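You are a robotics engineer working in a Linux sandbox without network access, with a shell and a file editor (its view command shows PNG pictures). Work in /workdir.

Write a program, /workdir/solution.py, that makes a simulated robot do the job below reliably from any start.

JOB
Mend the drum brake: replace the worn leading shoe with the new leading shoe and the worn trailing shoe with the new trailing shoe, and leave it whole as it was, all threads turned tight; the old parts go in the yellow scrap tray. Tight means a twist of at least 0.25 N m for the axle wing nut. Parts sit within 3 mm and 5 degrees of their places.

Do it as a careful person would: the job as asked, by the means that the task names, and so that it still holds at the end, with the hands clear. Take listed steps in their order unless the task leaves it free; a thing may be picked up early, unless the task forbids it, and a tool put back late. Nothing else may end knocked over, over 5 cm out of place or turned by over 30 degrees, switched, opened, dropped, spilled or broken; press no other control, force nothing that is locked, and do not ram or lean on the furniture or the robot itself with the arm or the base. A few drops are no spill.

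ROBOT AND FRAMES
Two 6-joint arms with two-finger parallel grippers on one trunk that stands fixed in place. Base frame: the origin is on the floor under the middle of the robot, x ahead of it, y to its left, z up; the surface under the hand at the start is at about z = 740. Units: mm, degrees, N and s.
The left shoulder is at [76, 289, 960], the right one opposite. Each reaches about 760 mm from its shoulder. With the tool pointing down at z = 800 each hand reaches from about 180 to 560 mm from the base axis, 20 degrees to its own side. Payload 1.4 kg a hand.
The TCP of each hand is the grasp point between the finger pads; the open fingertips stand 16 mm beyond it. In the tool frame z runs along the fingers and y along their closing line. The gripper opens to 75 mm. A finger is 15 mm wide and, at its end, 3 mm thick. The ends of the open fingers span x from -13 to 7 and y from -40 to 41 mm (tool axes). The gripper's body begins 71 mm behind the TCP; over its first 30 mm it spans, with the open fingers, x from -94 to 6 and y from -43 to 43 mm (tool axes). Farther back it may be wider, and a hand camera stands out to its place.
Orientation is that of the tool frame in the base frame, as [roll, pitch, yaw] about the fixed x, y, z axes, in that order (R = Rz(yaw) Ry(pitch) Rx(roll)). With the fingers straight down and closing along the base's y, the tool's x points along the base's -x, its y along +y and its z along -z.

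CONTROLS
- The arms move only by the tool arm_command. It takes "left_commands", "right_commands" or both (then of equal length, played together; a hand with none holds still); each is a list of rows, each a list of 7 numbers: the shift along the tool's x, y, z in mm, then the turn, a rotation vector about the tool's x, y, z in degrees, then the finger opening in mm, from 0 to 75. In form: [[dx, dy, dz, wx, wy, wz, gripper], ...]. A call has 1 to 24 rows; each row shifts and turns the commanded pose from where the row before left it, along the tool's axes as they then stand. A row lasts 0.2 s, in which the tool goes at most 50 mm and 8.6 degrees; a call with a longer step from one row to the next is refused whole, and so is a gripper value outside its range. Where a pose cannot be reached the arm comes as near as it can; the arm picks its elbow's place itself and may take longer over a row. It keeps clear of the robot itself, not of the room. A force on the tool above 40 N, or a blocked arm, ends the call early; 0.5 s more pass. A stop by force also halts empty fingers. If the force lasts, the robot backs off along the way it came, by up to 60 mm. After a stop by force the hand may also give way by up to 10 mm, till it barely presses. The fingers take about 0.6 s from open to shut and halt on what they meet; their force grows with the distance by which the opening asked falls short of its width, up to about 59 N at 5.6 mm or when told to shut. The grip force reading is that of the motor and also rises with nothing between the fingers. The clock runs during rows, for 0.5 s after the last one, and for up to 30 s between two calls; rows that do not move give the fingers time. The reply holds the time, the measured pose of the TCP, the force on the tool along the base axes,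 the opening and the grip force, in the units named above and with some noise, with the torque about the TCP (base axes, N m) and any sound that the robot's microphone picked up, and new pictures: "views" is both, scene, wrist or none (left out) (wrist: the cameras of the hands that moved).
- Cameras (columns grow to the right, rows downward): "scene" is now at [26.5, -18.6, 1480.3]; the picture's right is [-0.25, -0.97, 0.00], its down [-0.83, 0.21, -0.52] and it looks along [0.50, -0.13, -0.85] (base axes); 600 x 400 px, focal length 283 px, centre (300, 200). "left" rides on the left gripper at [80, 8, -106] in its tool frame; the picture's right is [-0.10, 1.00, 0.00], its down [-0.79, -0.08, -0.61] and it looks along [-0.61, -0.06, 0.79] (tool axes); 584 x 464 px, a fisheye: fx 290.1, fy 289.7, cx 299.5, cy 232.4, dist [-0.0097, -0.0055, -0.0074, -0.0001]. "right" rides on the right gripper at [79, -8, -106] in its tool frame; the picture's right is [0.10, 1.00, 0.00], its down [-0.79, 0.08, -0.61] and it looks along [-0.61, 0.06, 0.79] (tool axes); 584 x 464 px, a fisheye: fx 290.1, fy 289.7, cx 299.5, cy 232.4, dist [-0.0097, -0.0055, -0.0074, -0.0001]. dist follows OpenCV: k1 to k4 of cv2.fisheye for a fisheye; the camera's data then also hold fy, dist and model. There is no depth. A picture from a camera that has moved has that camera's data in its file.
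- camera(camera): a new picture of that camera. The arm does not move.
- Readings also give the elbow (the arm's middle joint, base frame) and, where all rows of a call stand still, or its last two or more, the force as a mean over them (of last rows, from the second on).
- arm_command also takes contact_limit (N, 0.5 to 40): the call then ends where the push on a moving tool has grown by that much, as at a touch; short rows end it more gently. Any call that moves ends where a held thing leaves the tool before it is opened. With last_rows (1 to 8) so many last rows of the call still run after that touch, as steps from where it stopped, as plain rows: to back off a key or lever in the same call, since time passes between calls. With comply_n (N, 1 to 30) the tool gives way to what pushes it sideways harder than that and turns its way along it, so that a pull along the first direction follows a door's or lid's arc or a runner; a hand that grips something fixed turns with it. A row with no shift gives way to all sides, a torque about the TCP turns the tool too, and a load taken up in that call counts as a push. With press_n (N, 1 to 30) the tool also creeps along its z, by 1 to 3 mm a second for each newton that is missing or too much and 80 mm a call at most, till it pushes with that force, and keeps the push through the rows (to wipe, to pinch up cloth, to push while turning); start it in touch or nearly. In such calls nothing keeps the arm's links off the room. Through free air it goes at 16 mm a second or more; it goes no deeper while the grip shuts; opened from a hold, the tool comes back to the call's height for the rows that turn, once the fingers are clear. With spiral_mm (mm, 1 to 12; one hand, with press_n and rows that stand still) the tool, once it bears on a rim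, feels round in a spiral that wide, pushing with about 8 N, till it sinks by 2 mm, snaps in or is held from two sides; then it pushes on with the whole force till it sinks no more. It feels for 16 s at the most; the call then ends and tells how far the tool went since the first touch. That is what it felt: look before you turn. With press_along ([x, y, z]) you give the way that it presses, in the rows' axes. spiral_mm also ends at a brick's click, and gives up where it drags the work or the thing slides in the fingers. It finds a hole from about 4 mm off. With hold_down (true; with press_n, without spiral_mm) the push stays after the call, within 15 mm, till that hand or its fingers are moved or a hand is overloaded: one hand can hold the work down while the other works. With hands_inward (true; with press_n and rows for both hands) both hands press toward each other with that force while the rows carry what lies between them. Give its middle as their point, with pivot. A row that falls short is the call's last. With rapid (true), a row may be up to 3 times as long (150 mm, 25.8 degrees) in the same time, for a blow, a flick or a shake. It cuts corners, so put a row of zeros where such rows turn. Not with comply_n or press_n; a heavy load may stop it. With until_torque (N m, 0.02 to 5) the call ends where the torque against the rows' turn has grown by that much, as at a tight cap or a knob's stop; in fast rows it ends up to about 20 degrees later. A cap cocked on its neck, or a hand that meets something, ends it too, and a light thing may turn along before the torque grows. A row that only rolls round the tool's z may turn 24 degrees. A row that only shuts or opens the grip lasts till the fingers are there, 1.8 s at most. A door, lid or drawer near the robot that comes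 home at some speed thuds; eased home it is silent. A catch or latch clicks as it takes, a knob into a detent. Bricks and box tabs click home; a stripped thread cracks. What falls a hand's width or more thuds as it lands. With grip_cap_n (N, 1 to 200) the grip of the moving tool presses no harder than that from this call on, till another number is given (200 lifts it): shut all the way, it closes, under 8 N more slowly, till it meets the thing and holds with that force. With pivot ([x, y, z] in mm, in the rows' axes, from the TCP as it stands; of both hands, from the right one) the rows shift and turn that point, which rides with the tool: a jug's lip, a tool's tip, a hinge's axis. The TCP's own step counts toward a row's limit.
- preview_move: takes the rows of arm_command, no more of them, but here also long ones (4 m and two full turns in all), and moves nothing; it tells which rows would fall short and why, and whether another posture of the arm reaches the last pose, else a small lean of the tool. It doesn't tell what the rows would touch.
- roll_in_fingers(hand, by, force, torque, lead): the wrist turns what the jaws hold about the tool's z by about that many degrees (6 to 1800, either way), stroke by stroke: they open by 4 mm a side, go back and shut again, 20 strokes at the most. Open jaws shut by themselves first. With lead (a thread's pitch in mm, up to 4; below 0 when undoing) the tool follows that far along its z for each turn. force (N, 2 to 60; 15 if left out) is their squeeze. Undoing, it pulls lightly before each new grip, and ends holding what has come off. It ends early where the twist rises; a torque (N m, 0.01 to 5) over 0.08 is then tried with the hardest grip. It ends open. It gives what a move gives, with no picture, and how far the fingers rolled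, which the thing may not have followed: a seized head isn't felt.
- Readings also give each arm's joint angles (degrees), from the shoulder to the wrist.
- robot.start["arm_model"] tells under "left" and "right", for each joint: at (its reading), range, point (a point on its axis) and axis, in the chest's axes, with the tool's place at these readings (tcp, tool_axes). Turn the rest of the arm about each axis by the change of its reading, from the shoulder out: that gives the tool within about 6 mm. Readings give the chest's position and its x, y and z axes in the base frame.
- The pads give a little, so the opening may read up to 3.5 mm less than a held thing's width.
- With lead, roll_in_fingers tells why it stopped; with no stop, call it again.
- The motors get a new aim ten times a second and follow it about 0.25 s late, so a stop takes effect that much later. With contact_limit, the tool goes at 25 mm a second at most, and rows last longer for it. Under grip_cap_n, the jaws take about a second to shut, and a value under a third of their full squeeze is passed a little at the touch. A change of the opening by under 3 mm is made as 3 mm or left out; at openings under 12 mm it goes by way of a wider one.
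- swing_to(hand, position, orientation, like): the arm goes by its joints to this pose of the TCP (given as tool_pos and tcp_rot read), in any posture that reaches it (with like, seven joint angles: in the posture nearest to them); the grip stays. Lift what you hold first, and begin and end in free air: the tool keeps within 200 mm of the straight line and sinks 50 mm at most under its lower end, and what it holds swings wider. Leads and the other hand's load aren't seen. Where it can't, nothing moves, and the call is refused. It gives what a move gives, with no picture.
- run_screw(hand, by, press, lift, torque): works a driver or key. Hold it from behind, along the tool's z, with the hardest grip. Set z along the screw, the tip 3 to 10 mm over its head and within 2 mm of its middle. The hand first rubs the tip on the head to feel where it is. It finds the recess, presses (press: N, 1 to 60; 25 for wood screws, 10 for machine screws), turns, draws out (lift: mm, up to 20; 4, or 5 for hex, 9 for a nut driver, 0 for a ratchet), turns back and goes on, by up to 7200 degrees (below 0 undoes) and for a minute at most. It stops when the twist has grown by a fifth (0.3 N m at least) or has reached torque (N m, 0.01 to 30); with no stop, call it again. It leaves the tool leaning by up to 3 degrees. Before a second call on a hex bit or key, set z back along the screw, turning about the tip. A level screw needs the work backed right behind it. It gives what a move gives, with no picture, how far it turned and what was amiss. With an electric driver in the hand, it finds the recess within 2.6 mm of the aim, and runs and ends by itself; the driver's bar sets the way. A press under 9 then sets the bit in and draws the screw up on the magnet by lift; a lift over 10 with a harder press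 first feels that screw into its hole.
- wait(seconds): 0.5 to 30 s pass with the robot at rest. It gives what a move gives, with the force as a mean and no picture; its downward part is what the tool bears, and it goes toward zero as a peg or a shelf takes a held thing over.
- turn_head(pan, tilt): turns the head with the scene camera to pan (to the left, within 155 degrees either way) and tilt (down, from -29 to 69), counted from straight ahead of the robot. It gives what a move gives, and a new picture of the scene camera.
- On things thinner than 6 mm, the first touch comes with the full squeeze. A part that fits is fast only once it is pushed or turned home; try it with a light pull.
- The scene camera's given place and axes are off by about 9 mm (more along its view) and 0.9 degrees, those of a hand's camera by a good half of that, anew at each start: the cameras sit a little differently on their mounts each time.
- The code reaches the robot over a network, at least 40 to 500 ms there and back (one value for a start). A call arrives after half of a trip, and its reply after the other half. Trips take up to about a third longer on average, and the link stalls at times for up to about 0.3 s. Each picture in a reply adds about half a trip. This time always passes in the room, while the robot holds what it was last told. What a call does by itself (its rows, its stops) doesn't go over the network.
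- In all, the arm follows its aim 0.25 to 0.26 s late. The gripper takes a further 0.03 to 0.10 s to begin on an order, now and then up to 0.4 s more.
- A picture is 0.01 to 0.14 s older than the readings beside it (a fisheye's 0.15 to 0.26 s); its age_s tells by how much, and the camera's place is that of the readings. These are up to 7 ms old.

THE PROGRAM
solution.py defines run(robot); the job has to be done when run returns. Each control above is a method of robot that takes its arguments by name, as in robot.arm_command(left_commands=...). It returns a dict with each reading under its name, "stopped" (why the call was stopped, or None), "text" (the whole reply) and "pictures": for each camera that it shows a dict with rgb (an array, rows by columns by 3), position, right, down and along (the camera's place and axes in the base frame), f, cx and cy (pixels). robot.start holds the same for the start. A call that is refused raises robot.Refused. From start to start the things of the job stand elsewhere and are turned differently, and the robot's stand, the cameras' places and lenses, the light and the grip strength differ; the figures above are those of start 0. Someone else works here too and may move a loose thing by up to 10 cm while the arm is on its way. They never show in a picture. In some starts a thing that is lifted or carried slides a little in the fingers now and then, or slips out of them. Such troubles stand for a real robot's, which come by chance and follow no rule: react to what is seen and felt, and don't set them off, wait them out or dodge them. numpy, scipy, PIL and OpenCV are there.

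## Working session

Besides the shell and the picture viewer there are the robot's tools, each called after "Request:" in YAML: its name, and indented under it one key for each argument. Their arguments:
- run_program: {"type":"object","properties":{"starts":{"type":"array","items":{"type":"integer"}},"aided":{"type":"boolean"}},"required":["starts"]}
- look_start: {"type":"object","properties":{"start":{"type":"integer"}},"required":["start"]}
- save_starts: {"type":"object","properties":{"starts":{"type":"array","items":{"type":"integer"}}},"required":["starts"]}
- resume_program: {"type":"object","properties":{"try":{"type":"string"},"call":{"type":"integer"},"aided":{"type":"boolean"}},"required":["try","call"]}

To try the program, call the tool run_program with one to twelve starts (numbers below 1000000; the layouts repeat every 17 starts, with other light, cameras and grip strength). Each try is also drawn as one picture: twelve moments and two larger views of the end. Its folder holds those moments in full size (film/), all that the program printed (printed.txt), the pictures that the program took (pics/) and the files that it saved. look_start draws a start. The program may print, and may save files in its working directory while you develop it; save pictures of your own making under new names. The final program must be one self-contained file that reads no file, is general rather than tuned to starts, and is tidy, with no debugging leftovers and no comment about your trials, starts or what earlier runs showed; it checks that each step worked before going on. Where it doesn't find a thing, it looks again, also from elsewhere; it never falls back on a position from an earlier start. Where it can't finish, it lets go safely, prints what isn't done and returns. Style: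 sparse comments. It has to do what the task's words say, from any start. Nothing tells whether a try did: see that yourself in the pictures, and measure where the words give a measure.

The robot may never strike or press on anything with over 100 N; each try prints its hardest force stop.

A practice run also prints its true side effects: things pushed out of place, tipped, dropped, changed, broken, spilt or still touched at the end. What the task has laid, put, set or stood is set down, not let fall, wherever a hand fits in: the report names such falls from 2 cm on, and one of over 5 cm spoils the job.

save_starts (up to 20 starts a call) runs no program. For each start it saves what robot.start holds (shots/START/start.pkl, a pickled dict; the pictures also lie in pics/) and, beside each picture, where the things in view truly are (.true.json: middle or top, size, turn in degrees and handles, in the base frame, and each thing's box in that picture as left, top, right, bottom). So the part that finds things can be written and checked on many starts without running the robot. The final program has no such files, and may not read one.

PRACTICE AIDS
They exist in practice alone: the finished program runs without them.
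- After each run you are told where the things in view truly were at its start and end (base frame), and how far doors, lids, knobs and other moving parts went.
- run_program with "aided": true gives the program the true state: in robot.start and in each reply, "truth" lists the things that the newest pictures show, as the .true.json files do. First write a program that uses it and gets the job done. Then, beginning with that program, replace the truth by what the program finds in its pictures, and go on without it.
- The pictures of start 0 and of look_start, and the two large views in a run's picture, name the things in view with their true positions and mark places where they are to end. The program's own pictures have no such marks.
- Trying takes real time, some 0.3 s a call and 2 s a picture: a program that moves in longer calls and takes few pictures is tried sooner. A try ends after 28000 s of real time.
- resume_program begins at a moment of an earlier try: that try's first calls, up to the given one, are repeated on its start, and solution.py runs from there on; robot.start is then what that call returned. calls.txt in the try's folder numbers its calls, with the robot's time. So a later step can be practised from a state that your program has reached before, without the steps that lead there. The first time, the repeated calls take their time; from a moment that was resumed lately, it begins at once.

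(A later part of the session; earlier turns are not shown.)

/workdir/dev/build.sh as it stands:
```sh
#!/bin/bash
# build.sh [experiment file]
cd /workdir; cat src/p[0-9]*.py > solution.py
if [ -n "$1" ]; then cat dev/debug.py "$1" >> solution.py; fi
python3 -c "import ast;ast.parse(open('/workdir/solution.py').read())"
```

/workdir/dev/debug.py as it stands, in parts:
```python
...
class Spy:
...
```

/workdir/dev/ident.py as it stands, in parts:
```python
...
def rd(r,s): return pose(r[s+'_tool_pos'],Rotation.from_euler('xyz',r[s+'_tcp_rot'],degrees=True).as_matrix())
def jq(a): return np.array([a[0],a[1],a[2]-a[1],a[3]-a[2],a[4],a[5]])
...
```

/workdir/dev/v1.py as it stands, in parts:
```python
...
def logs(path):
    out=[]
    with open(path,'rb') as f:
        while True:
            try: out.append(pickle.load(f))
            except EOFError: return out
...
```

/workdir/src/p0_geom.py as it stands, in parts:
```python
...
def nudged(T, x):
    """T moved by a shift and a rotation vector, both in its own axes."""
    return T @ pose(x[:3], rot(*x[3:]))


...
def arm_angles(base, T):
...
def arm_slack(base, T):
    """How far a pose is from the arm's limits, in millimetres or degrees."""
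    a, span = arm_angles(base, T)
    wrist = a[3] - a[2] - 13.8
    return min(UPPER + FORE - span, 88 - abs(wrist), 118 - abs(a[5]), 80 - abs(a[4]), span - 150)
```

View /tmp/a.png

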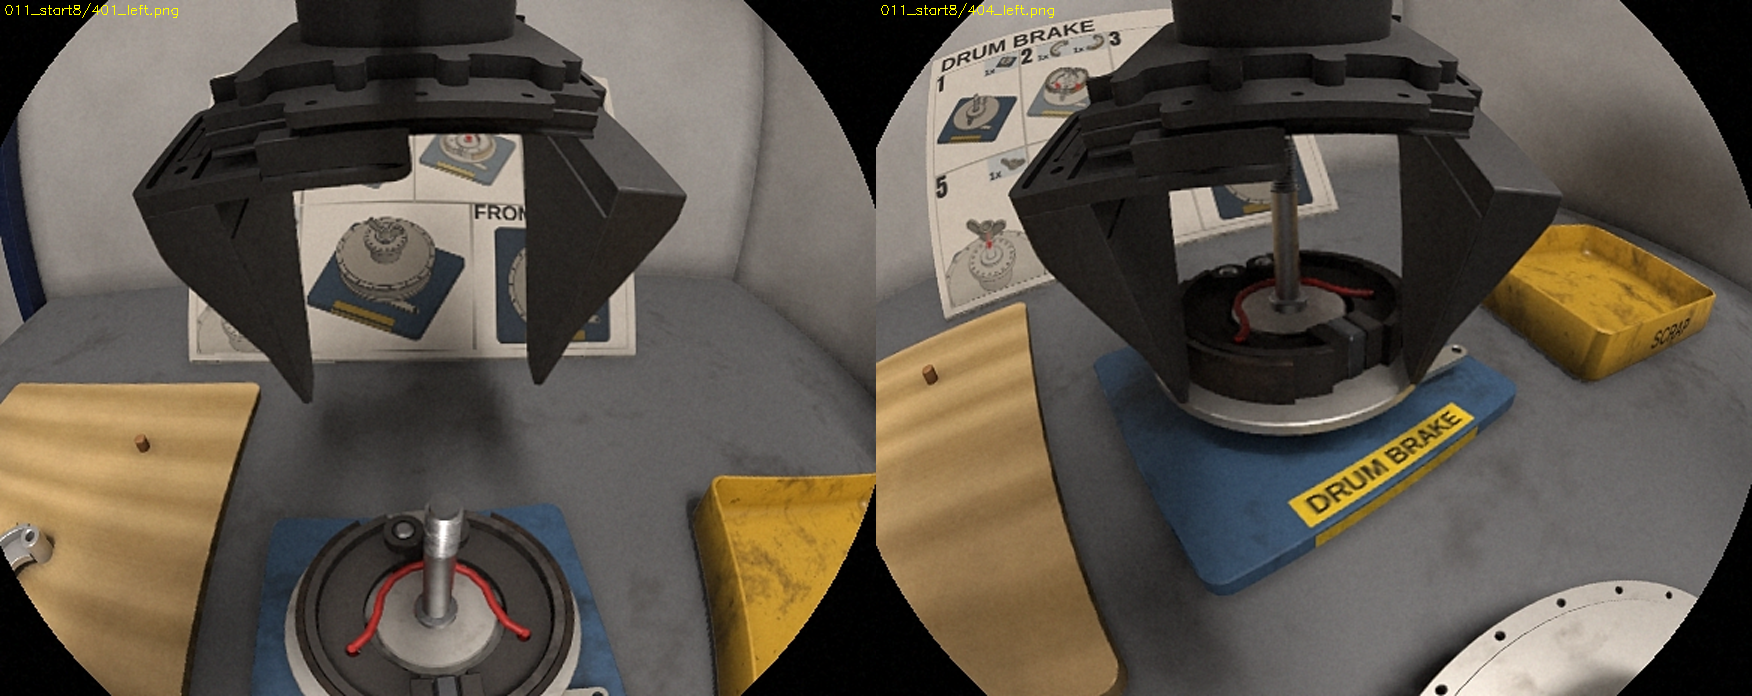

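```bash
cd /workdir; cat > /tmp/k.py <<'E'
__name__='x'
exec(open('/workdir/dev/ident.py').read())
LG=logs('runs/010_start8/log.pkl')+logs('runs/011_start8/log.pkl'); s='left'; base=np.array([60,300,960.]); aim=None
for n,name,kw,r in LG:
    if s+'_tool_pos' not in r: continue
    T=rd(r,s)
    if aim is not None:
        for row in kw.get(s+'_commands',[]): aim=nudged(aim,np.array(row[:6]))
        q=jq(arm_angles(base,T)[0]); qc=jq(arm_angles(base,aim)[0])
        if n<292 or n>328: print(n,name[:4],len(kw.get(s+'_commands',[])),'aim',aim[:3,3].round(1),'dp',(T[:3,3]-aim[:3,3]).round(1),'lag',q-qc,'F',r[s+'_force'],'slack %.0f'%arm_slack(base,aim))
    if r['stopped']: aim=T; print('STOP',n)
E
python3 /tmp/k.py | cut -c1-190
```

```text
STOP 284
285 wait 0 aim [417.8 159.7 893.4] dp [-0.2 -0.3  0.3] lag [-0.08 -0.11  0.09 -0.08 -0.08  0.1 ] F [0.5, 0.0, 0.4] slack 35
287 arm_ 24 aim [380.8 195.4 842.9] dp [-2.2 -1.  -0.6] lag [-0.39  0.2  -0.17  0.6  -0.22 -0.18] F [1.4, 0.1, -1.2] slack 53
288 arm_ 24 aim [343.8 230.2 792.9] dp [ 0.  -0.3  2. ] lag [-0.04 -0.24 -0.28  0.65  0.08 -0.2 ] F [-0.4, -1.4, 0.6] slack 69
289 arm_ 17 aim [317.6 254.3 758. ] dp [-0.5 -0.   1.7] lag [-0.08 -0.43 -0.01  0.51 -0.07 -0.08] F [-0.8, 0.3, 0.8] slack 75
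290 wait 0 aim [317.6 254.3 758. ] dp [-0.4  0.4  1.7] lag [ 0.01 -0.42 -0.03  0.52 -0.05 -0.16] F [0.0, -0.5, 1.2] slack 75
330 arm_ 11 aim [302.8 123.3 819.4] dp [-11.9   5.8  -3.3] lag [-0.35  0.21  0.3   2.48  0.09  0.59] F [-0.7, 0.7, -3.0] slack 68
331 wait 0 aim [302.8 123.3 819.4] dp [-12.1   5.5  -3.1] lag [-0.43  0.19  0.27  2.53  0.07  0.66] F [0.4, -0.2, -4.3] slack 68
333 arm_ 9 aim [300.8 126.5 795.5] dp [-10.6   7.3  -2.4] lag [-0.12 -0.02  0.43  2.32 -0.18  0.37] F [0.0, -0.4, -1.9] slack 74
334 wait 0 aim [300.8 126.5 795.5] dp [-10.6   7.3  -2.3] lag [-0.12 -0.04  0.42  2.35 -0.18  0.37] F [-0.5, 0.0, -1.5] slack 74
336 arm_ 1 aim [300.8 126.5 795.5] dp [-5.9  3.7 -1. ] lag [-0.13 -0.19  0.38  1.13 -0.17  0.42] F [-0.7, -1.4, 0.2] slack 74
337 arm_ 3 aim [300.9 126.4 854.7] dp [-1.6  2.2 -0.9] lag [ 0.14  0.07  0.08  0.45 -0.1   0.24] F [-0.8, 0.9, -0.7] slack 59
338 wait 0 aim [300.9 126.4 854.7] dp [-2.5  2.1 -1. ] lag [ 0.02 -0.06  0.25  0.41 -0.11  0.26] F [0.2, 0.5, -1.0] slack 59
340 arm_ 3 aim [301.8 125.8 924.2] dp [-2.2  3.9 -0.8] lag [ 0.35 -0.21  0.32  0.58 -0.03  0.04] F [-1.0, 0.5, -2.1] slack 42
341 arm_ 7 aim [487.9  81.6 884.8] dp [0.7 0.1 5.1] lag [-0.14 -0.41 -0.4   0.41 -0.57  0.11] F [-4.7, 3.8, -0.1] slack 31
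342 wait 0 aim [487.9  81.6 884.8] dp [1.4 0.9 5.4] lag [-0.02 -0.34 -0.59  0.53 -0.56  0.09] F [0.4, -0.5, 1.1] slack 31
1 wait 0 aim [487.9  81.6 884.8] dp [1.6 0.7 5.3] lag [-0.03 -0.26 -0.71  0.57 -0.57  0.1 ] F [-0.2, 0.3, 0.8] slack 31
345 arm_ 6 aim [561.9  86.7 854.5] dp [-5.9  1.8 -5.1] lag [-0.08  0.63 -0.3   1.43 -0.01 -0.07] F [5.9, -2.8, -0.6] slack 9
346 arm_ 1 aim [567.8  86.3 863.6] dp [-0.  -1.5  6. ] lag [-0.18 -0.23 -0.88  0.72 -0.13  0.04] F [5.0, -2.6, 1.2] slack 8
347 arm_ 1 aim [564.5  88.7 856.3] dp [-1.7  1.3  1.9] lag [ 0.03 -0.14 -0.22  0.75 -0.08  0.1 ] F [1.8, -0.5, 0.0] slack 8
348 arm_ 1 aim [565.3  87.  858.2] dp [-1.7  2.3  0.3] lag [ 0.11  0.32 -0.79  1.15 -0.16  0.13] F [0.3, 0.5, 0.6] slack 8
349 wait 0 aim [565.3  87.  858.2] dp [-1.7  2.2  0.4] lag [ 0.1   0.35 -0.88  1.21 -0.16  0.14] F [-0.5, -0.2, -0.2] slack 8
351 arm_ 3 aim [541.9  81.7 870.4] dp [-1.5  5.4  1. ] lag [ 0.34 -1.14  1.95 -0.42 -0.44  0.03] F [-8.2, 3.5, -1.3] slack 7
352 arm_ 1 aim [541.8  78.9 870.1] dp [-1.   3.9  2.3] lag [ 0.22 -1.17  1.74 -0.42 -0.41  0.14] F [-4.7, 2.7, -1.2] slack 5
353 wait 0 aim [541.8  78.9 870.1] dp [-1.5  4.3  1.9] lag [ 0.23 -1.63  2.75 -0.96 -0.41  0.12] F [0.2, -1.0, -0.8] slack 5
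355 arm_ 9 aim [474.9  90.5 807.2] dp [-15.    9.7  -9.1] lag [ 0.14 -0.57  2.93  0.31 -0.48  0.5 ] F [-4.1, 2.0, -0.8] slack 56
STOP 355
356 wait 0 aim [459.9 100.2 798.1] dp [-13.    8.3  -5.4] lag [ 0.06 -0.08  1.25  1.8  -0.45 -0.02] F [-5.9, 3.4, -1.0] slack 56
358 arm_ 11 aim [477.8  78.4 811.8] dp [ 8.8 -4.4 10.5] lag [ 0.06 -0.48 -1.34 -0.21  0.07 -0.32] F [-2.1, 2.2, 1.2] slack 55
359 arm_ 1 aim [460.4  88.4 798.6] dp [11.9 -3.4  9.5] lag [ 0.32 -0.07 -1.98 -0.01 -0.01 -0.41] F [-5.3, 2.7, 1.0] slack 53
360 arm_ 1 aim [454.8  89.5 796.3] dp [12.1 -4.6  8.4] lag [ 0.19 -0.03 -1.78 -0.46 -0.12 -0.3 ] F [2.3, -1.1, 0.8] slack 53
361 wait 0 aim [454.8  89.5 796.3] dp [12.2 -4.2  8.2] lag [ 0.25  0.03 -1.86 -0.36 -0.06 -0.36] F [0.9, -0.8, 1.3] slack 53
363 arm_ 12 aim [458.2  75.6 798.3] dp [ 7.8 -2.6 10.6] lag [ 0.17 -0.91 -0.87 -0.21 -0.2  -0.28] F [-4.5, 3.5, 0.0] slack 30
364 arm_ 1 aim [461.7  74.3 796.5] dp [ 6.8 -3.9 12.5] lag [-0.03 -0.75 -1.59  0.67 -0.19 -0.15] F [-1.7, 1.9, 1.0] slack 30
365 arm_ 1 aim [463.1  75.2 794.7] dp [ 6.8 -4.5 14.2] lag [-0.06 -0.78 -1.95  1.08 -0.1  -0.27] F [-3.0, 0.3, 0.6] slack 30
366 wait 0 aim [463.1  75.2 794.7] dp [ 6.8 -4.6 14.3] lag [-0.07 -0.77 -1.99  1.12 -0.1  -0.26] F [-1.9, 0.4, 1.3] slack 30
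368 arm_ 7 aim [495.9 112.7 852.4] dp [ 8.1 -5.4 13.1] lag [-0.28 -0.5  -2.19  0.07 -0.32 -0.31] F [0.0, 0.3, 1.3] slack 8
369 arm_ 1 aim [494.  113.9 853.6] dp [ 7.9 -3.   7.7] lag [-0.07  0.61 -3.03  0.69 -0.43 -0.21] F [1.9, -1.5, 0.2] slack 6
370 arm_ 1 aim [493.9 112.1 858.1] dp [ 6.6 -2.2  3.3] lag [-0.05  1.33 -3.33  1.01 -0.41 -0.18] F [0.0, -0.6, -0.4] slack 6
371 arm_ 1 aim [494.8 111.2 862.5] dp [ 5.6 -2.2  3.1] lag [-0.05  0.33 -1.39 -0.21 -0.29 -0.09] F [-2.9, 1.7, -1.7] slack 7
372 wait 0 aim [494.8 111.2 862.5] dp [ 6.  -1.7  3.4] lag [ 0.02  0.38 -1.56 -0.12 -0.29 -0.17] F [-0.2, 0.1, -0.6] slack 7
374 arm_ 22 aim [472.3 112.1 803.5] dp [ 9.1 -4.6  9.3] lag [-0.14 -0.22 -1.75  0.15 -0.08  0.09] F [0.7, -0.2, 0.8] slack 45
375 arm_ 1 aim [470.7 114.2 798.5] dp [ 8.6 -5.2 10.1] lag [-0.21 -0.57 -1.32 -0.2  -0.05  0.4 ] F [0.9, -1.3, 0.4] slack 45
376 wait 0 aim [470.7 114.2 798.5] dp [ 8.4 -5.   9.1] lag [-0.2  -0.54 -1.14 -0.41 -0.05  0.39] F [-0.7, 0.1, 0.7] slack 45
378 arm_ 7 aim [485.8  68.6 854.4] dp [ 9.4 -3.7 11.3] lag [-0.    0.34 -3.24  0.71 -0.25  0.37] F [5.7, -3.5, 0.9] slack 17
379 wait 0 aim [485.8  68.6 854.4] dp [ 8.9 -3.  10.2] lag [ 0.06  0.16 -2.66  0.39 -0.2   0.37] F [1.2, -0.8, 0.3] slack 17
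381 arm_ 7 aim [475.2 112.8 798.5] dp [ 7.2 -2.9  8.2] lag [-0.15 -0.57 -0.99 -0.2  -0.13  0.28] F [2.9, -0.6, 0.4] slack 40
382 arm_ 1 aim [477.7 112.1 799.3] dp [ 8.2 -3.3  8.2] lag [-0.16 -0.2  -1.66  0.3  -0.11 -0.06] F [-3.4, -0.3, 0.7] slack 40
383 wait 0 aim [477.7 112.1 799.3] dp [ 8.4 -3.2  8.5] lag [-0.15 -0.28 -1.58  0.19 -0.14 -0.  ] F [-1.3, 0.3, 0.2] slack 40
385 arm_ 15 aim [439.7 112.8 787.4] dp [ 8.6 -3.2  8.6] lag [ 0.3  -0.41 -1.1  -0.07  0.62 -0.33] F [-1.9, 0.9, 1.3] slack 75
386 wait 0 aim [439.7 112.8 787.4] dp [ 8.7 -3.5  8.9] lag [ 0.22 -0.45 -1.04 -0.19  0.48 -0.26] F [-0.4, 0.2, 0.1] slack 75
388 arm_ 3 aim [442.7 111.1 865.8] dp [ 6.1 -1.   3.4] lag [ 0.42  0.12 -0.38 -1.02  0.6  -0.37] F [-0.7, -0.3, -1.7] slack 75
```

```bash
cd /workdir; cat > dev/x7.py <<'E'


def run(robot):
    robot = Spy(robot)
    for k in range(8):
        r = robot.wait(seconds=0.5)
        print(r['t'], r['left_tool_pos'], r['left_tcp_rot'], r['left_mean force'], r['left_moment'], r['left_joint angles'])
    robot.turn_head(pan=15, tilt=55)
    robot.camera(camera='left')
    robot.camera(camera='right')
E
dev/build.sh dev/x7.py
```

```text
(no output)
```

Request:
resume_program:
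  try: "runs/011_start8"
  call: 355
  aided: true

```text
start 8: the program ran to its end; ended at 504 s after 11 calls; force stops 0; side effects: br worn1 is still touched; picture: runs/013_start8/film.png
truly, at the start (base frame, mm): brake back plate middle [485.0, 77.0, 798.0], turned -90.0 degrees; new leading shoe middle [381.0, 373.0, 755.0], turned -4.0 degrees; new trailing shoe middle [475.0, 328.0, 758.0], turned 90.0 degrees; brake drum middle [485.0, 77.0, 807.0], turned -90.0 degrees; axle wing nut middle [485.0, 77.0, 849.0], turned -90.0 degrees; tray top [435.0, -164.0, 744.0], turned -107.0 degrees; yellow scrap tray middle [435.0, -164.0, 757.0], turned -107.0 degrees; brake parts board middle [545.0, 342.0, 749.0], turned -90.0 degrees
truly, at the end (base frame, mm): brake back plate middle [485.0, 77.0, 798.0], turned -90.0 degrees; new leading shoe middle [381.0, 373.0, 755.0], turned -4.0 degrees; new trailing shoe middle [475.0, 328.0, 758.0], turned 90.0 degrees; red horseshoe spring middle [488.0, 77.0, 785.0], turned -90.0 degrees; brake drum middle [287.0, 119.0, 770.0], turned -91.0 degrees; axle wing nut middle [287.0, 119.0, 812.0], turned -57.0 degrees; worn leading shoe middle [484.0, 51.0, 785.0], turned -90.0 degrees; worn trailing shoe middle [485.0, 103.0, 785.0], turned 90.0 degrees; tray top [435.0, -164.0, 744.0], turned -107.0 degrees; brake parts board middle [545.0, 342.0, 749.0], turned -90.0 degrees; yellow scrap tray middle [435.0, -164.0, 757.0], turned -107.0 degrees; drum brake leaflet middle [825.0, 62.0, 873.0], turned -92.0 degrees
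495.0 [447.2, 108.9, 792.6] [-178.9, 13.8, 149.3] [-3.78, 2.31, -1.02] [-0.02, -0.02, 0.13] [25.9, 41.8, 0.0, 90.4, 34.2, 87.8, -4.6]
496.1 [447.8, 108.5, 793.6] [-179.0, 13.8, 149.3] [-5.18, 3.3, -0.9] [-0.07, -0.06, 0.04] [25.9, 41.8, 0.0, 90.2, 34.3, 87.8, -4.6]
497.2 [448.0, 108.5, 793.7] [-179.0, 13.9, 149.3] [-5.12, 3.12, -1.12] [-0.01, -0.03, 0.11] [25.9, 41.8, 0.0, 90.1, 34.3, 87.8, -4.6]
498.3 [448.7, 108.5, 793.9] [-179.0, 13.9, 149.3] [-4.49, 3.41, -0.53] [-0.07, 0.02, 0.08] [25.9, 41.8, 0.0, 90.0, 34.3, 87.9, -4.6]
499.4 [449.0, 108.5, 794.1] [-179.0, 14.0, 149.4] [-4.76, 3.15, -0.78] [-0.02, 0.02, 0.1] [25.9, 41.8, 0.0, 90.0, 34.3, 87.9, -4.6]
500.5 [449.2, 108.4, 794.2] [-179.0, 14.0, 149.4] [-4.1, 3.3, -0.61] [-0.01, -0.02, 0.05] [25.9, 41.8, 0.0, 90.0, 34.3, 87.9, -4.6]
501.5 [449.6, 108.3, 794.9] [-179.0, 14.0, 149.4] [-4.27, 3.1, -0.92] [-0.01, 0.02, 0.08] [25.9, 41.8, 0.0, 89.9, 34.3, 87.9, -4.6]
502.6 [449.8, 108.2, 795.0] [-179.1, 14.1, 149.4] [-3.94, 3.08, -0.76] [-0.04, 0.03, 0.05] [25.9, 41.8, 0.0, 89.9, 34.3, 87.9, -4.6]
```

```bash
cd /workdir; ls; ls src dev runs; wc -l src/*.py; cat src/p0_geom.py src/p1_shape.py
```

```text
dev
pics
runs
shots
solution.py
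src
start0
dev:
build.sh
debug.py
fit0.py
geo.py
ident.py
ident2.py
kin.py
lib0.py
m_drum.py
m_drum2.py
m_fing.py
m_fing2.py
m_in.py
mont.py
sharp.py
v1.py
x1.py
x2.py
x3.py
x4.py
x5.py
x6.py
x7.py

runs:
002_start1
003_start1
004_start5
005_start1
006_start1
007_start5
008_start8
009_start8
010_start8
011_start8
012_start5
012_start8
013_start8

src:
p0_geom.py
p1_shape.py
p2_models.py
p3_vision.py
p4_robot.py
  134 src/p0_geom.py
  129 src/p1_shape.py
   40 src/p2_models.py
  147 src/p3_vision.py
  179 src/p4_robot.py
  629 total
"""Change the shoes of a drum brake with two soft arms, guided by models fitted in the hand cameras."""
import cv2
import numpy as np
from scipy.spatial import ConvexHull
from scipy.spatial.transform import Rotation

TABLE = 740.0
DOWN = np.diag([-1.0, 1.0, -1.0])


class Trouble(Exception):
    pass


# ---------------------------------------------------------------- geometry

def rot(x=0.0, y=0.0, z=0.0):
    return Rotation.from_rotvec([x, y, z], degrees=True).as_matrix()


def rotvec(R):
    return Rotation.from_matrix(R).as_rotvec(degrees=True)


def pose(p=(0, 0, 0), R=None):
    T = np.eye(4)
    T[:3, 3] = p
    if R is not None:
        T[:3, :3] = R
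    return T


def inv(T):
    return pose(-T[:3, :3].T @ T[:3, 3], T[:3, :3].T)


def apply(T, P):
    return np.asarray(P, float) @ T[:3, :3].T + T[:3, 3]


def shifted(T, d):
    return pose(T[:3, 3] + d, T[:3, :3])


def raised(T, dz):
    return shifted(T, [0, 0, dz])


def nudged(T, x):
    """T moved by a shift and a rotation vector, both in its own axes."""
    return T @ pose(x[:3], rot(*x[3:]))


def between(A, B):
    D = inv(A) @ B
    return np.r_[D[:3, 3], rotvec(D[:3, :3])]


def blend(A, B, t):
    return pose(A[:3, 3] + t * (B[:3, 3] - A[:3, 3]), A[:3, :3] @ rot(*t * rotvec(A[:3, :3].T @ B[:3, :3])))


def turned(T, R, point):
    return pose(point + R @ (T[:3, 3] - point), R @ T[:3, :3])


def norm(v):
    return np.linalg.norm(v, axis=-1)


def wrap(a, period=360):
    return (a + period / 2) % period - period / 2


def polar(r, a):
    a = np.radians(a)
    return np.stack([r * np.cos(a), r * np.sin(a)], -1)


def bearing(v):
    return np.degrees(np.arctan2(v[1], v[0]))


def yaw_of(T):
    return np.degrees(np.arctan2(T[1, 0] - T[0, 1], T[0, 0] + T[1, 1]))


def tilt_of(T):
    return np.degrees(np.arccos(np.clip(T[2, 2], -1, 1)))


def upright(T):
    return pose(T[:3, 3], rot(z=yaw_of(T)))


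def tool(p, yaw, lean=0.0):
    """Fingers down, then leant away from the camera, which looks along the yaw."""
    return pose(p, rot(z=yaw) @ rot(y=-lean) @ DOWN)


# ---------------------------------------------------------------- arm kinematics

SHOULDER, UPPER, FORE, LINK = 20.0, 264.0, 252.3, 74.1
WRIST = np.array([44.0, 0.0, 166.3])


def arm_pose(base, a):
    """a: bearing, slopes of the upper arm, forearm and wrist link from the vertical, swing and roll."""
    out, up = np.array([UPPER, FORE, LINK]) @ polar(1, a[1:4])[:, ::-1]
    R = rot(z=a[0]) @ rot(y=a[3]) @ rot(x=a[4]) @ rot(z=-a[5])
    return pose(base + [*polar(SHOULDER + out, a[0]), up] + R @ WRIST, R)


def arm_angles(base, T):
    w = T[:3, 3] - T[:3, :3] @ WRIST - base
    az = bearing(w)
    R = rot(z=-az) @ T[:3, :3]
    link = bearing([R[2, 2], R[0, 2]]) % 360
    swing = -np.degrees(np.arcsin(np.clip(R[1, 2], -1, 1)))
    roll = -bearing((rot(x=-swing) @ rot(y=-link) @ R)[:, 0])
    v = np.array([w[2], norm(w[:2]) - SHOULDER]) - polar(LINK, link)
    span = norm(v)
    bend = [np.degrees(np.arccos(np.clip((a * a + span * span - b * b) / (2 * a * span), -1, 1)))
            for a, b in ((UPPER, FORE), (FORE, UPPER))]
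    return np.array([az, bearing(v) - bend[0], bearing(v) + bend[1], link, swing, roll]), span


def arm_slack(base, T):
    """How far a pose is from the arm's limits, in millimetres or degrees."""
    a, span = arm_angles(base, T)
    wrist = a[3] - a[2] - 13.8
    return min(UPPER + FORE - span, 88 - abs(wrist), 118 - abs(a[5]), 80 - abs(a[4]), span - 150)


# ---------------------------------------------------------------- shapes

SKIP, ANY, LIGHT, DARK, BLUE, WARM, RED, DOT = range(8)


def along(P, step, *tags):
    P = np.asarray(P, float)
    s = np.r_[0, np.cumsum(norm(np.diff(P, axis=0)))]
    n = max(2, int(s[-1] / step))
    at = (np.arange(n) + 0.5) * s[-1] / n
    i = np.searchsorted(s, at) - 1
    T = (P[i + 1] - P[i]) / (s[i + 1] - s[i])[:, None]
    return np.c_[P[i] + T * (at - s[i])[:, None], T, np.tile(tags, (n, 1))]


class Shape:
    """Edges to look for and convex solids that may hide them.

    Outlines run anticlockwise; the kind of an edge tells how its inside differs from its outside.
    """

    def __init__(self, *parts):
        self.edges, self.tubes, self.solids = [], [], []
        for part in parts:
            self.edges += part.edges
            self.tubes += part.tubes
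            self.solids += part.solids

    def moved(self, z=0.0, side=1):
        """A copy lifted by z, and mirrored in y if side is -1."""
        copy, scale = Shape(), [1, side, 1, side, 1, side, 1, 1]
        copy.edges, copy.tubes = ([E * scale + z * np.eye(8)[2] for E in part] for part in (self.edges, self.tubes))
        copy.solids = [(np.c_[planes[:, :3] * scale[:3], planes[:, 3] + z * planes[:, 2]],
                        None if circle is None else circle * scale[:3]) for planes, circle in self.solids]
        return copy

    def curve(self, P, front, back=None, step=2.5):
        self.edges.append(along(P, step, front, front if back is None else back))

    def tube(self, P, r, kind, step=2.0):
        self.tubes.append(along(P, step, r, kind))

    def line(self, a, b, front, back=None, cut=1.0, step=2.5):
        a, b = np.asarray(a, float), np.asarray(b, float)
        d = (b - a) / norm(b - a) * cut
        self.curve([a + d, b - d], front, back, step)

    def arc(self, c, r, z, front, back=None, span=(0, 360), step=2.5):
        self.curve(np.c_[c + polar(r, np.linspace(*span, 121)), np.full(121, z)], front, back, step)

    def outline(self, corners, z, front, back=None, cut=1.0, step=2.5):
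        for a, b in zip(corners, np.roll(corners, -1, 0)):
            self.line([*a, z], [*b, z], front, back, cut, step)

    def dots(self, P):
        for t in ([1, 0, 0], [0, 1, 0]):
            self.edges.append(np.c_[P, np.tile([*t, DOT, DOT], (len(P), 1))])

    def cylinder(self, c, r, z0, z1, side=SKIP):
        self.solids.append((np.array([[0, 0, 1, z1], [0, 0, -1, -z0]], float), np.r_[c, r]))
        if side:
            self.tube([[*c, z0 + 1], [*c, z1 - 1]], r, side)

    def block(self, P):
        planes = np.unique(np.round(ConvexHull(P).equations, 4), axis=0)
        self.solids.append((planes * [1, 1, 1, -1], None))

    def prism(self, corners, z0, z1):
        self.block([[*c, z] for c in corners for z in (z0, z1)])

    def band(self, r0, r1, span, z0, z1, pieces):
        cuts = np.linspace(*span, pieces + 1)
        for a, b in zip(cuts, cuts[1:]):
            inner = r0 / np.cos(np.radians(b - a) / 2)
            self.prism([polar(inner, a), polar(inner, b), *polar(r1, np.linspace(a, b, 3))], z0, z1)

    def seen_from(self, eye):
        E = np.vstack([np.zeros((0, 8))] + self.edges)
        facing = (np.cross(E[:, 3:6], [0, 0, 1]) * (eye - E[:, :3])).sum(1) > 0
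        out = [np.c_[E[:, :6], np.where(facing, E[:, 6], E[:, 7])]]
        for tube in self.tubes:
            P, T, r = tube[:, :3], tube[:, 3:6], tube[:, 6:7]
            aside = np.cross(T, eye - P)
            sine = np.minimum(r / norm(aside)[:, None], 1)
            aside /= norm(aside)[:, None]
            for s in (1, -1):
                rim = P + r * (s * aside * np.sqrt(1 - sine ** 2) + np.cross(aside, T) * sine)
                out.append(np.c_[rim, s * T, tube[:, 7]])
        E = np.vstack(out)
        E = E[(E[:, 6] != SKIP) & ~self.hides(E[:, :3], eye, -0.4)]
        return E[:, :3], E[:, 3:6], E[:, 6].astype(int)

    def hides(self, P, eye, grow):
        d = eye - P
        hidden = np.zeros(len(P), bool)
        for planes, circle in self.solids:
            rate = d @ planes[:, :3].T + 1e-9
            t = (planes[:, 3] + grow - P @ planes[:, :3].T) / rate
            lo, hi = np.where(rate < 0, t, 0).max(1), np.where(rate > 0, t, 1).min(1)
            if circle is not None:
                o = P[:, :2] - circle[:2]
                a, b = (d[:, :2] ** 2).sum(1) + 1e-9, (o * d[:, :2]).sum(1)
                root = np.sqrt(np.maximum(b * b - a * ((o * o).sum(1) - (circle[2] + grow) ** 2), 0))
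                lo, hi = np.maximum(lo, (-b - root) / a), np.minimum(hi, (-b + root) / a)
            hidden |= hi > np.maximum(lo, 0)
        return hidden


def rectangle(x0, x1, y0, y1):
    return np.array([[x0, y0], [x1, y0], [x1, y1], [x0, y1]], float)


def finger_shape(width):
    shape = Shape()
    for s in (1, -1):
        def at(x, y, z):
            return [x, s * (width / 2 + y), z]
        chain = [at(-47.4, 0, -44.4), at(-7.5, 0, 15.4), at(6.1, 0, 16), at(6.1, 2.65, 16),
                 at(6, 7.5, -10.8), at(6.5, 21.1, -44.4)]
        for a, b in zip(chain, chain[1:]):
            length = norm(np.subtract(a, b))
            shape.line(*((b, a) if s > 0 else (a, b)), DARK, cut=max(0.8, 0.12 * length), step=min(2, length / 9))
        shape.block(chain[1:5] + [at(-7.5, 2.65, 15.4), at(6, 0, -10.8), at(-25, 0, -10.8), at(-25, 6, -10.8)])
        shape.block([at(6, 0, -10.8), at(6, 7.5, -10.8), at(-25, 0, -10.8), at(-25, 6, -10.8)]
                    + [at(x, y, -71) for x in (7, -66) for y in (0, 33)])
    shape.prism(rectangle(-94, 7, -60, 60), -130, -62)
    return shape
```

```bash
cd /workdir; cat src/p2_models.py src/p3_vision.py
```

```text
def base_shape():
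    shape = Shape()
    shape.outline(rectangle(-75, 75, -80, 80), 12.2, SKIP, BLUE, cut=9, step=4)
    shape.outline(rectangle(-75, 75, -80, 80), 3, BLUE, SKIP, cut=9, step=4)
    shape.outline(rectangle(-72.9, -59, -42.7, 42.7), 12.4, WARM)
    shape.prism(rectangle(-75, 75, -80, 80), 3, 12.2)
    shape.arc((0, 0), 60.1, 30.8, WARM, SKIP, step=4)
    shape.cylinder((0, 0), 60, 31, 35)
    return shape


def drum_shape():
    shape = Shape()
    shape.arc((0, 0), 64, 24.2, SKIP, LIGHT)
    shape.arc((0, 0), 27, 56.4, LIGHT, SKIP)
    shape.cylinder((0, 0), 57, 0, 23)
    shape.cylinder((0, 0), 64, 21, 23.8)
    shape.cylinder((0, 0), 19, 28, 50, ANY)
    shape.cylinder((0, 0), 27, 50.5, 56.4)
    return shape


def drum_holes():
    shape = Shape()
    for r, z in ((60.7, 23.8), (23.4, 56.5)):
        shape.dots(np.c_[polar(r, np.arange(10, 360, 20)), np.full(18, z)])
    return shape


def nut_shape():
    shape = Shape()
    shape.cylinder((0, 0), 9.5, 0, 14, ANY)
    wing = np.array([[9.5, 2], [17, 6], [23.5, 14], [24, 21], [19, 24], [14, 21], [9.5, 14]])
    for s in (1, -1):
        shape.block([[x, s * r, z] for r, z in wing for x in (-2, 2)])
        for x in (-2, 2):
            shape.curve([[x, s * r, z] for r, z in wing], ANY, step=2)
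    return shape


# ---------------------------------------------------------------- pictures

class Picture:
    def __init__(self, data):
        self.rgb = data['rgb']
        u, _, vt = np.linalg.svd(np.array([data['right'], data['down'], data['along']], float).T)
        self.place = pose(data['position'], u @ vt)
        self.f = np.array([data['f'], data.get('fy', data['f'])])
        self.centre = np.array([data['cx'], data['cy']])
        self.dist = np.r_[np.asarray(data['dist'])[::-1], 1] if 'dist' in data else None
        soft = cv2.GaussianBlur(self.rgb.astype(np.float32), (0, 0), 0.7)
        log = 100 * np.log(soft + 25)
        colour = cv2.GaussianBlur(log[..., :1] - log[..., :0:-1], (0, 0), 0.6) * [0.8, 1.2]
        grey = soft.mean(2)
        self.channels = np.dstack([100 * np.sqrt(grey / np.percentile(grey, 75) + 0.1) * 1.6, colour]).astype(np.float32)
        light = self.channels[..., 0]
        self.spots = cv2.GaussianBlur(light, (0, 0), 2.6) - cv2.GaussianBlur(light, (0, 0), 0.9)

    def project(self, Q):
        r = norm(Q[..., :2]) + 1e-9
        angle = np.arctan2(r, Q[..., 2])
        out = np.tan(np.minimum(angle, 1.5)) if self.dist is None else angle * np.polyval(self.dist, angle ** 2)
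        return Q[..., :2] * (out / r)[..., None] * self.f + self.centre

    def ray(self, uv):
        m = (uv - self.centre) / self.f
        r = norm(m) + 1e-9
        angle = np.arctan(r)
        for _ in range(0 if self.dist is None else 10):
            angle = r / np.polyval(self.dist, angle ** 2)
        return np.concatenate([m * (np.sin(angle) / r)[..., None], np.cos(angle)[..., None]], -1)

    def shows(self, uv, margin=4):
        inside = ((uv > margin) & (uv < np.array(self.rgb.shape[1::-1]) - 1 - margin)).all(-1)
        return inside if self.dist is None else inside & (norm(uv - self.centre) < 295)

    def edges(self, shape, M, others=()):
        """The shape's edge points in view, with their pixels and inward normals; M is its pose in the camera."""
        P, T, kind = shape.seen_from(inv(M)[:3, 3])
        Q = apply(M, P)
        uv = self.project(Q)
        ok = self.shows(uv)
        for other, N in others:
            ok &= ~other.hides(apply(inv(N), Q), inv(N)[:3, 3], 1.0)
        t = self.project(apply(M, P + 0.1 * T)) - uv
        n = t[:, ::-1] * [1, -1] / (norm(t)[:, None] + 1e-12)
        return P[ok], kind[ok], uv[ok], n[ok]

    def sample(self, image, uv):
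        uv = uv.astype(np.float32)
        return cv2.remap(image, uv[..., 0], uv[..., 1], cv2.INTER_LINEAR, borderMode=cv2.BORDER_REPLICATE)

    def match(self, kind, uv, n, reach):
        """For each point the distance along its normal to the best edge of its kind, and that edge's strength."""
        t = np.arange(-reach - 1, reach + 1.1, 0.5)
        line = uv[:, None] + n[:, None] * t[:, None]
        across = n[:, None, ::-1] * [1, -1]
        profile = sum(self.sample(self.channels, line + k * across) for k in (-1, 0, 1)) / 3
        g = contrast(profile[:, 2:] - profile[:, :-2], kind[:, None])
        t = t[2:-2]
        peak = (g[:, 1:-1] >= g[:, :-2]) & (g[:, 1:-1] > g[:, 2:]) & (g[:, 1:-1] > 0)
        k = (peak * np.sqrt(abs(g[:, 1:-1])) * np.exp(-(t / reach) ** 2)).argmax(1)
        i = np.arange(len(k))
        offset = t[k] + 0.5 * vertex(g[i, k], g[i, k + 1], g[i, k + 2])
        strength = g[i, k + 1] * peak[i, k]
        dot = np.flatnonzero(kind == DOT)
        if len(dot):
            t = np.arange(-np.ceil(reach) - 1, reach + 1.1)
            grid = np.stack(np.meshgrid(t, t), -1).reshape(-1, 2)
            g = self.sample(self.spots, np.round(uv[dot])[:, None] + grid)
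            k = np.where(abs(grid).max(1) < t[-1], g, -99).argmax(1)
            i = np.arange(len(k))
            fine = np.stack([vertex(g[i, k - s], g[i, k], g[i, k + s]) for s in (1, len(t))], 1)
            offset[dot] = ((np.round(uv[dot]) + grid[k] + fine - uv[dot]) * n[dot]).sum(1)
            strength[dot] = g[i, k] * (abs(fine).max(1) <= 0.5)
        return offset, strength


def vertex(a, b, c):
    return np.clip(0.5 * (a - c) / np.minimum(a - 2 * b + c, -1e-6), -1, 1)


def contrast(step, kind):
    light, warm, red = np.moveaxis(step, -1, 0)
    return np.select([kind == k for k in (ANY, LIGHT, DARK, BLUE, WARM, RED)],
                     [np.hypot(light, warm), light, -light, -warm, warm, red], 0)


class Fit:
    """A shape's pose in the camera, refined from a start and weighed against a prior."""

    def __init__(self, pics, shape, start, prior, spread, others=(), reaches=(6, 4, 3, 2, 2)):
        M, weight = start, np.linalg.inv(spread)
        self.pose, self.info, self.support, self.count = M, np.zeros((6, 6)), 0.0, 0
        for reach in reaches:
            P, kind, uv, n = pics[0].edges(shape, M, others)
            if len(P) < 12:
                self.support = 0.0
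                return
            offset, strength = np.hstack([pic.match(kind, uv, n, reach) for pic in pics])
            P, uv, n = (np.tile(a, (len(pics), 1)) for a in (P, uv, n))
            trust = np.clip((strength - 1) / 5, 0, 1)

            def miss(N):
                return ((pics[0].project(apply(N, P)) - uv) * n).sum(1) - offset

            for _ in range(3):
                r = miss(M)
                J = np.array([miss(nudged(M, 0.01 * e)) - r for e in np.eye(6)]).T / 0.01
                w = trust / (1 + (r / (0.3 * reach)) ** 2) ** 2
                self.info = J.T @ (J * w[:, None])
                M = nudged(M, -np.linalg.solve(self.info + weight, J.T @ (w * r) + weight @ between(prior, M)))
        self.pose, self.count = M, len(P)
        self.support = float(np.mean((strength > 1.8) & (abs(miss(M)) < 0.9)))


def scan(pic, shape, starts, radius, others=(), keep=3):
    """The best of the given poses, each slid across the picture by up to radius pixels."""
    slopes = [cv2.GaussianBlur(cv2.Sobel(pic.channels, cv2.CV_32F, *o) / 8, (0, 0), 1) for o in ((1, 0), (0, 1))]
    maps, found = {}, []

    def evidence(kind, k):
        if (kind, k) not in maps:
            c, s = polar(1, k * 22.5)
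            g = contrast(c * slopes[0] + s * slopes[1], kind) - abs(contrast(c * slopes[1] - s * slopes[0], kind))
            if kind == DOT:
                g = pic.spots
            g = cv2.dilate(np.clip(g, 0, 4).astype(np.float32), np.ones((3, 3)))
            maps[kind, k] = np.pad(cv2.GaussianBlur(g, (0, 0), 1), radius)
        return maps[kind, k]

    for M in starts:
        P, kind, uv, n = pic.edges(shape, M, others)
        if len(P) < 12:
            continue
        score = np.zeros((radius + 1, radius + 1), np.float32)
        picked = np.unique(np.linspace(0, len(P) - 1, 250).astype(int))
        sector = np.round(np.arctan2(n[:, 1], n[:, 0]) * 8 / np.pi).astype(int) % 16 * (kind < DOT)
        for i in picked:
            x, y = np.round(uv[i]).astype(int)
            score += evidence(kind[i], sector[i])[y:y + 2 * radius + 1:2, x:x + 2 * radius + 1:2]
        y, x = np.unravel_index(score.argmax(), score.shape)
        a, b = pic.ray(uv.mean(0)), pic.ray(uv.mean(0) + [2 * x - radius, 2 * y - radius])
        found.append((score[y, x] / max(len(picked), 40), pose(R=rot(*np.degrees(np.cross(a, b)))) @ M))
    return [M for _, M in sorted(found, key=lambda f: -f[0])[:keep]]
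```

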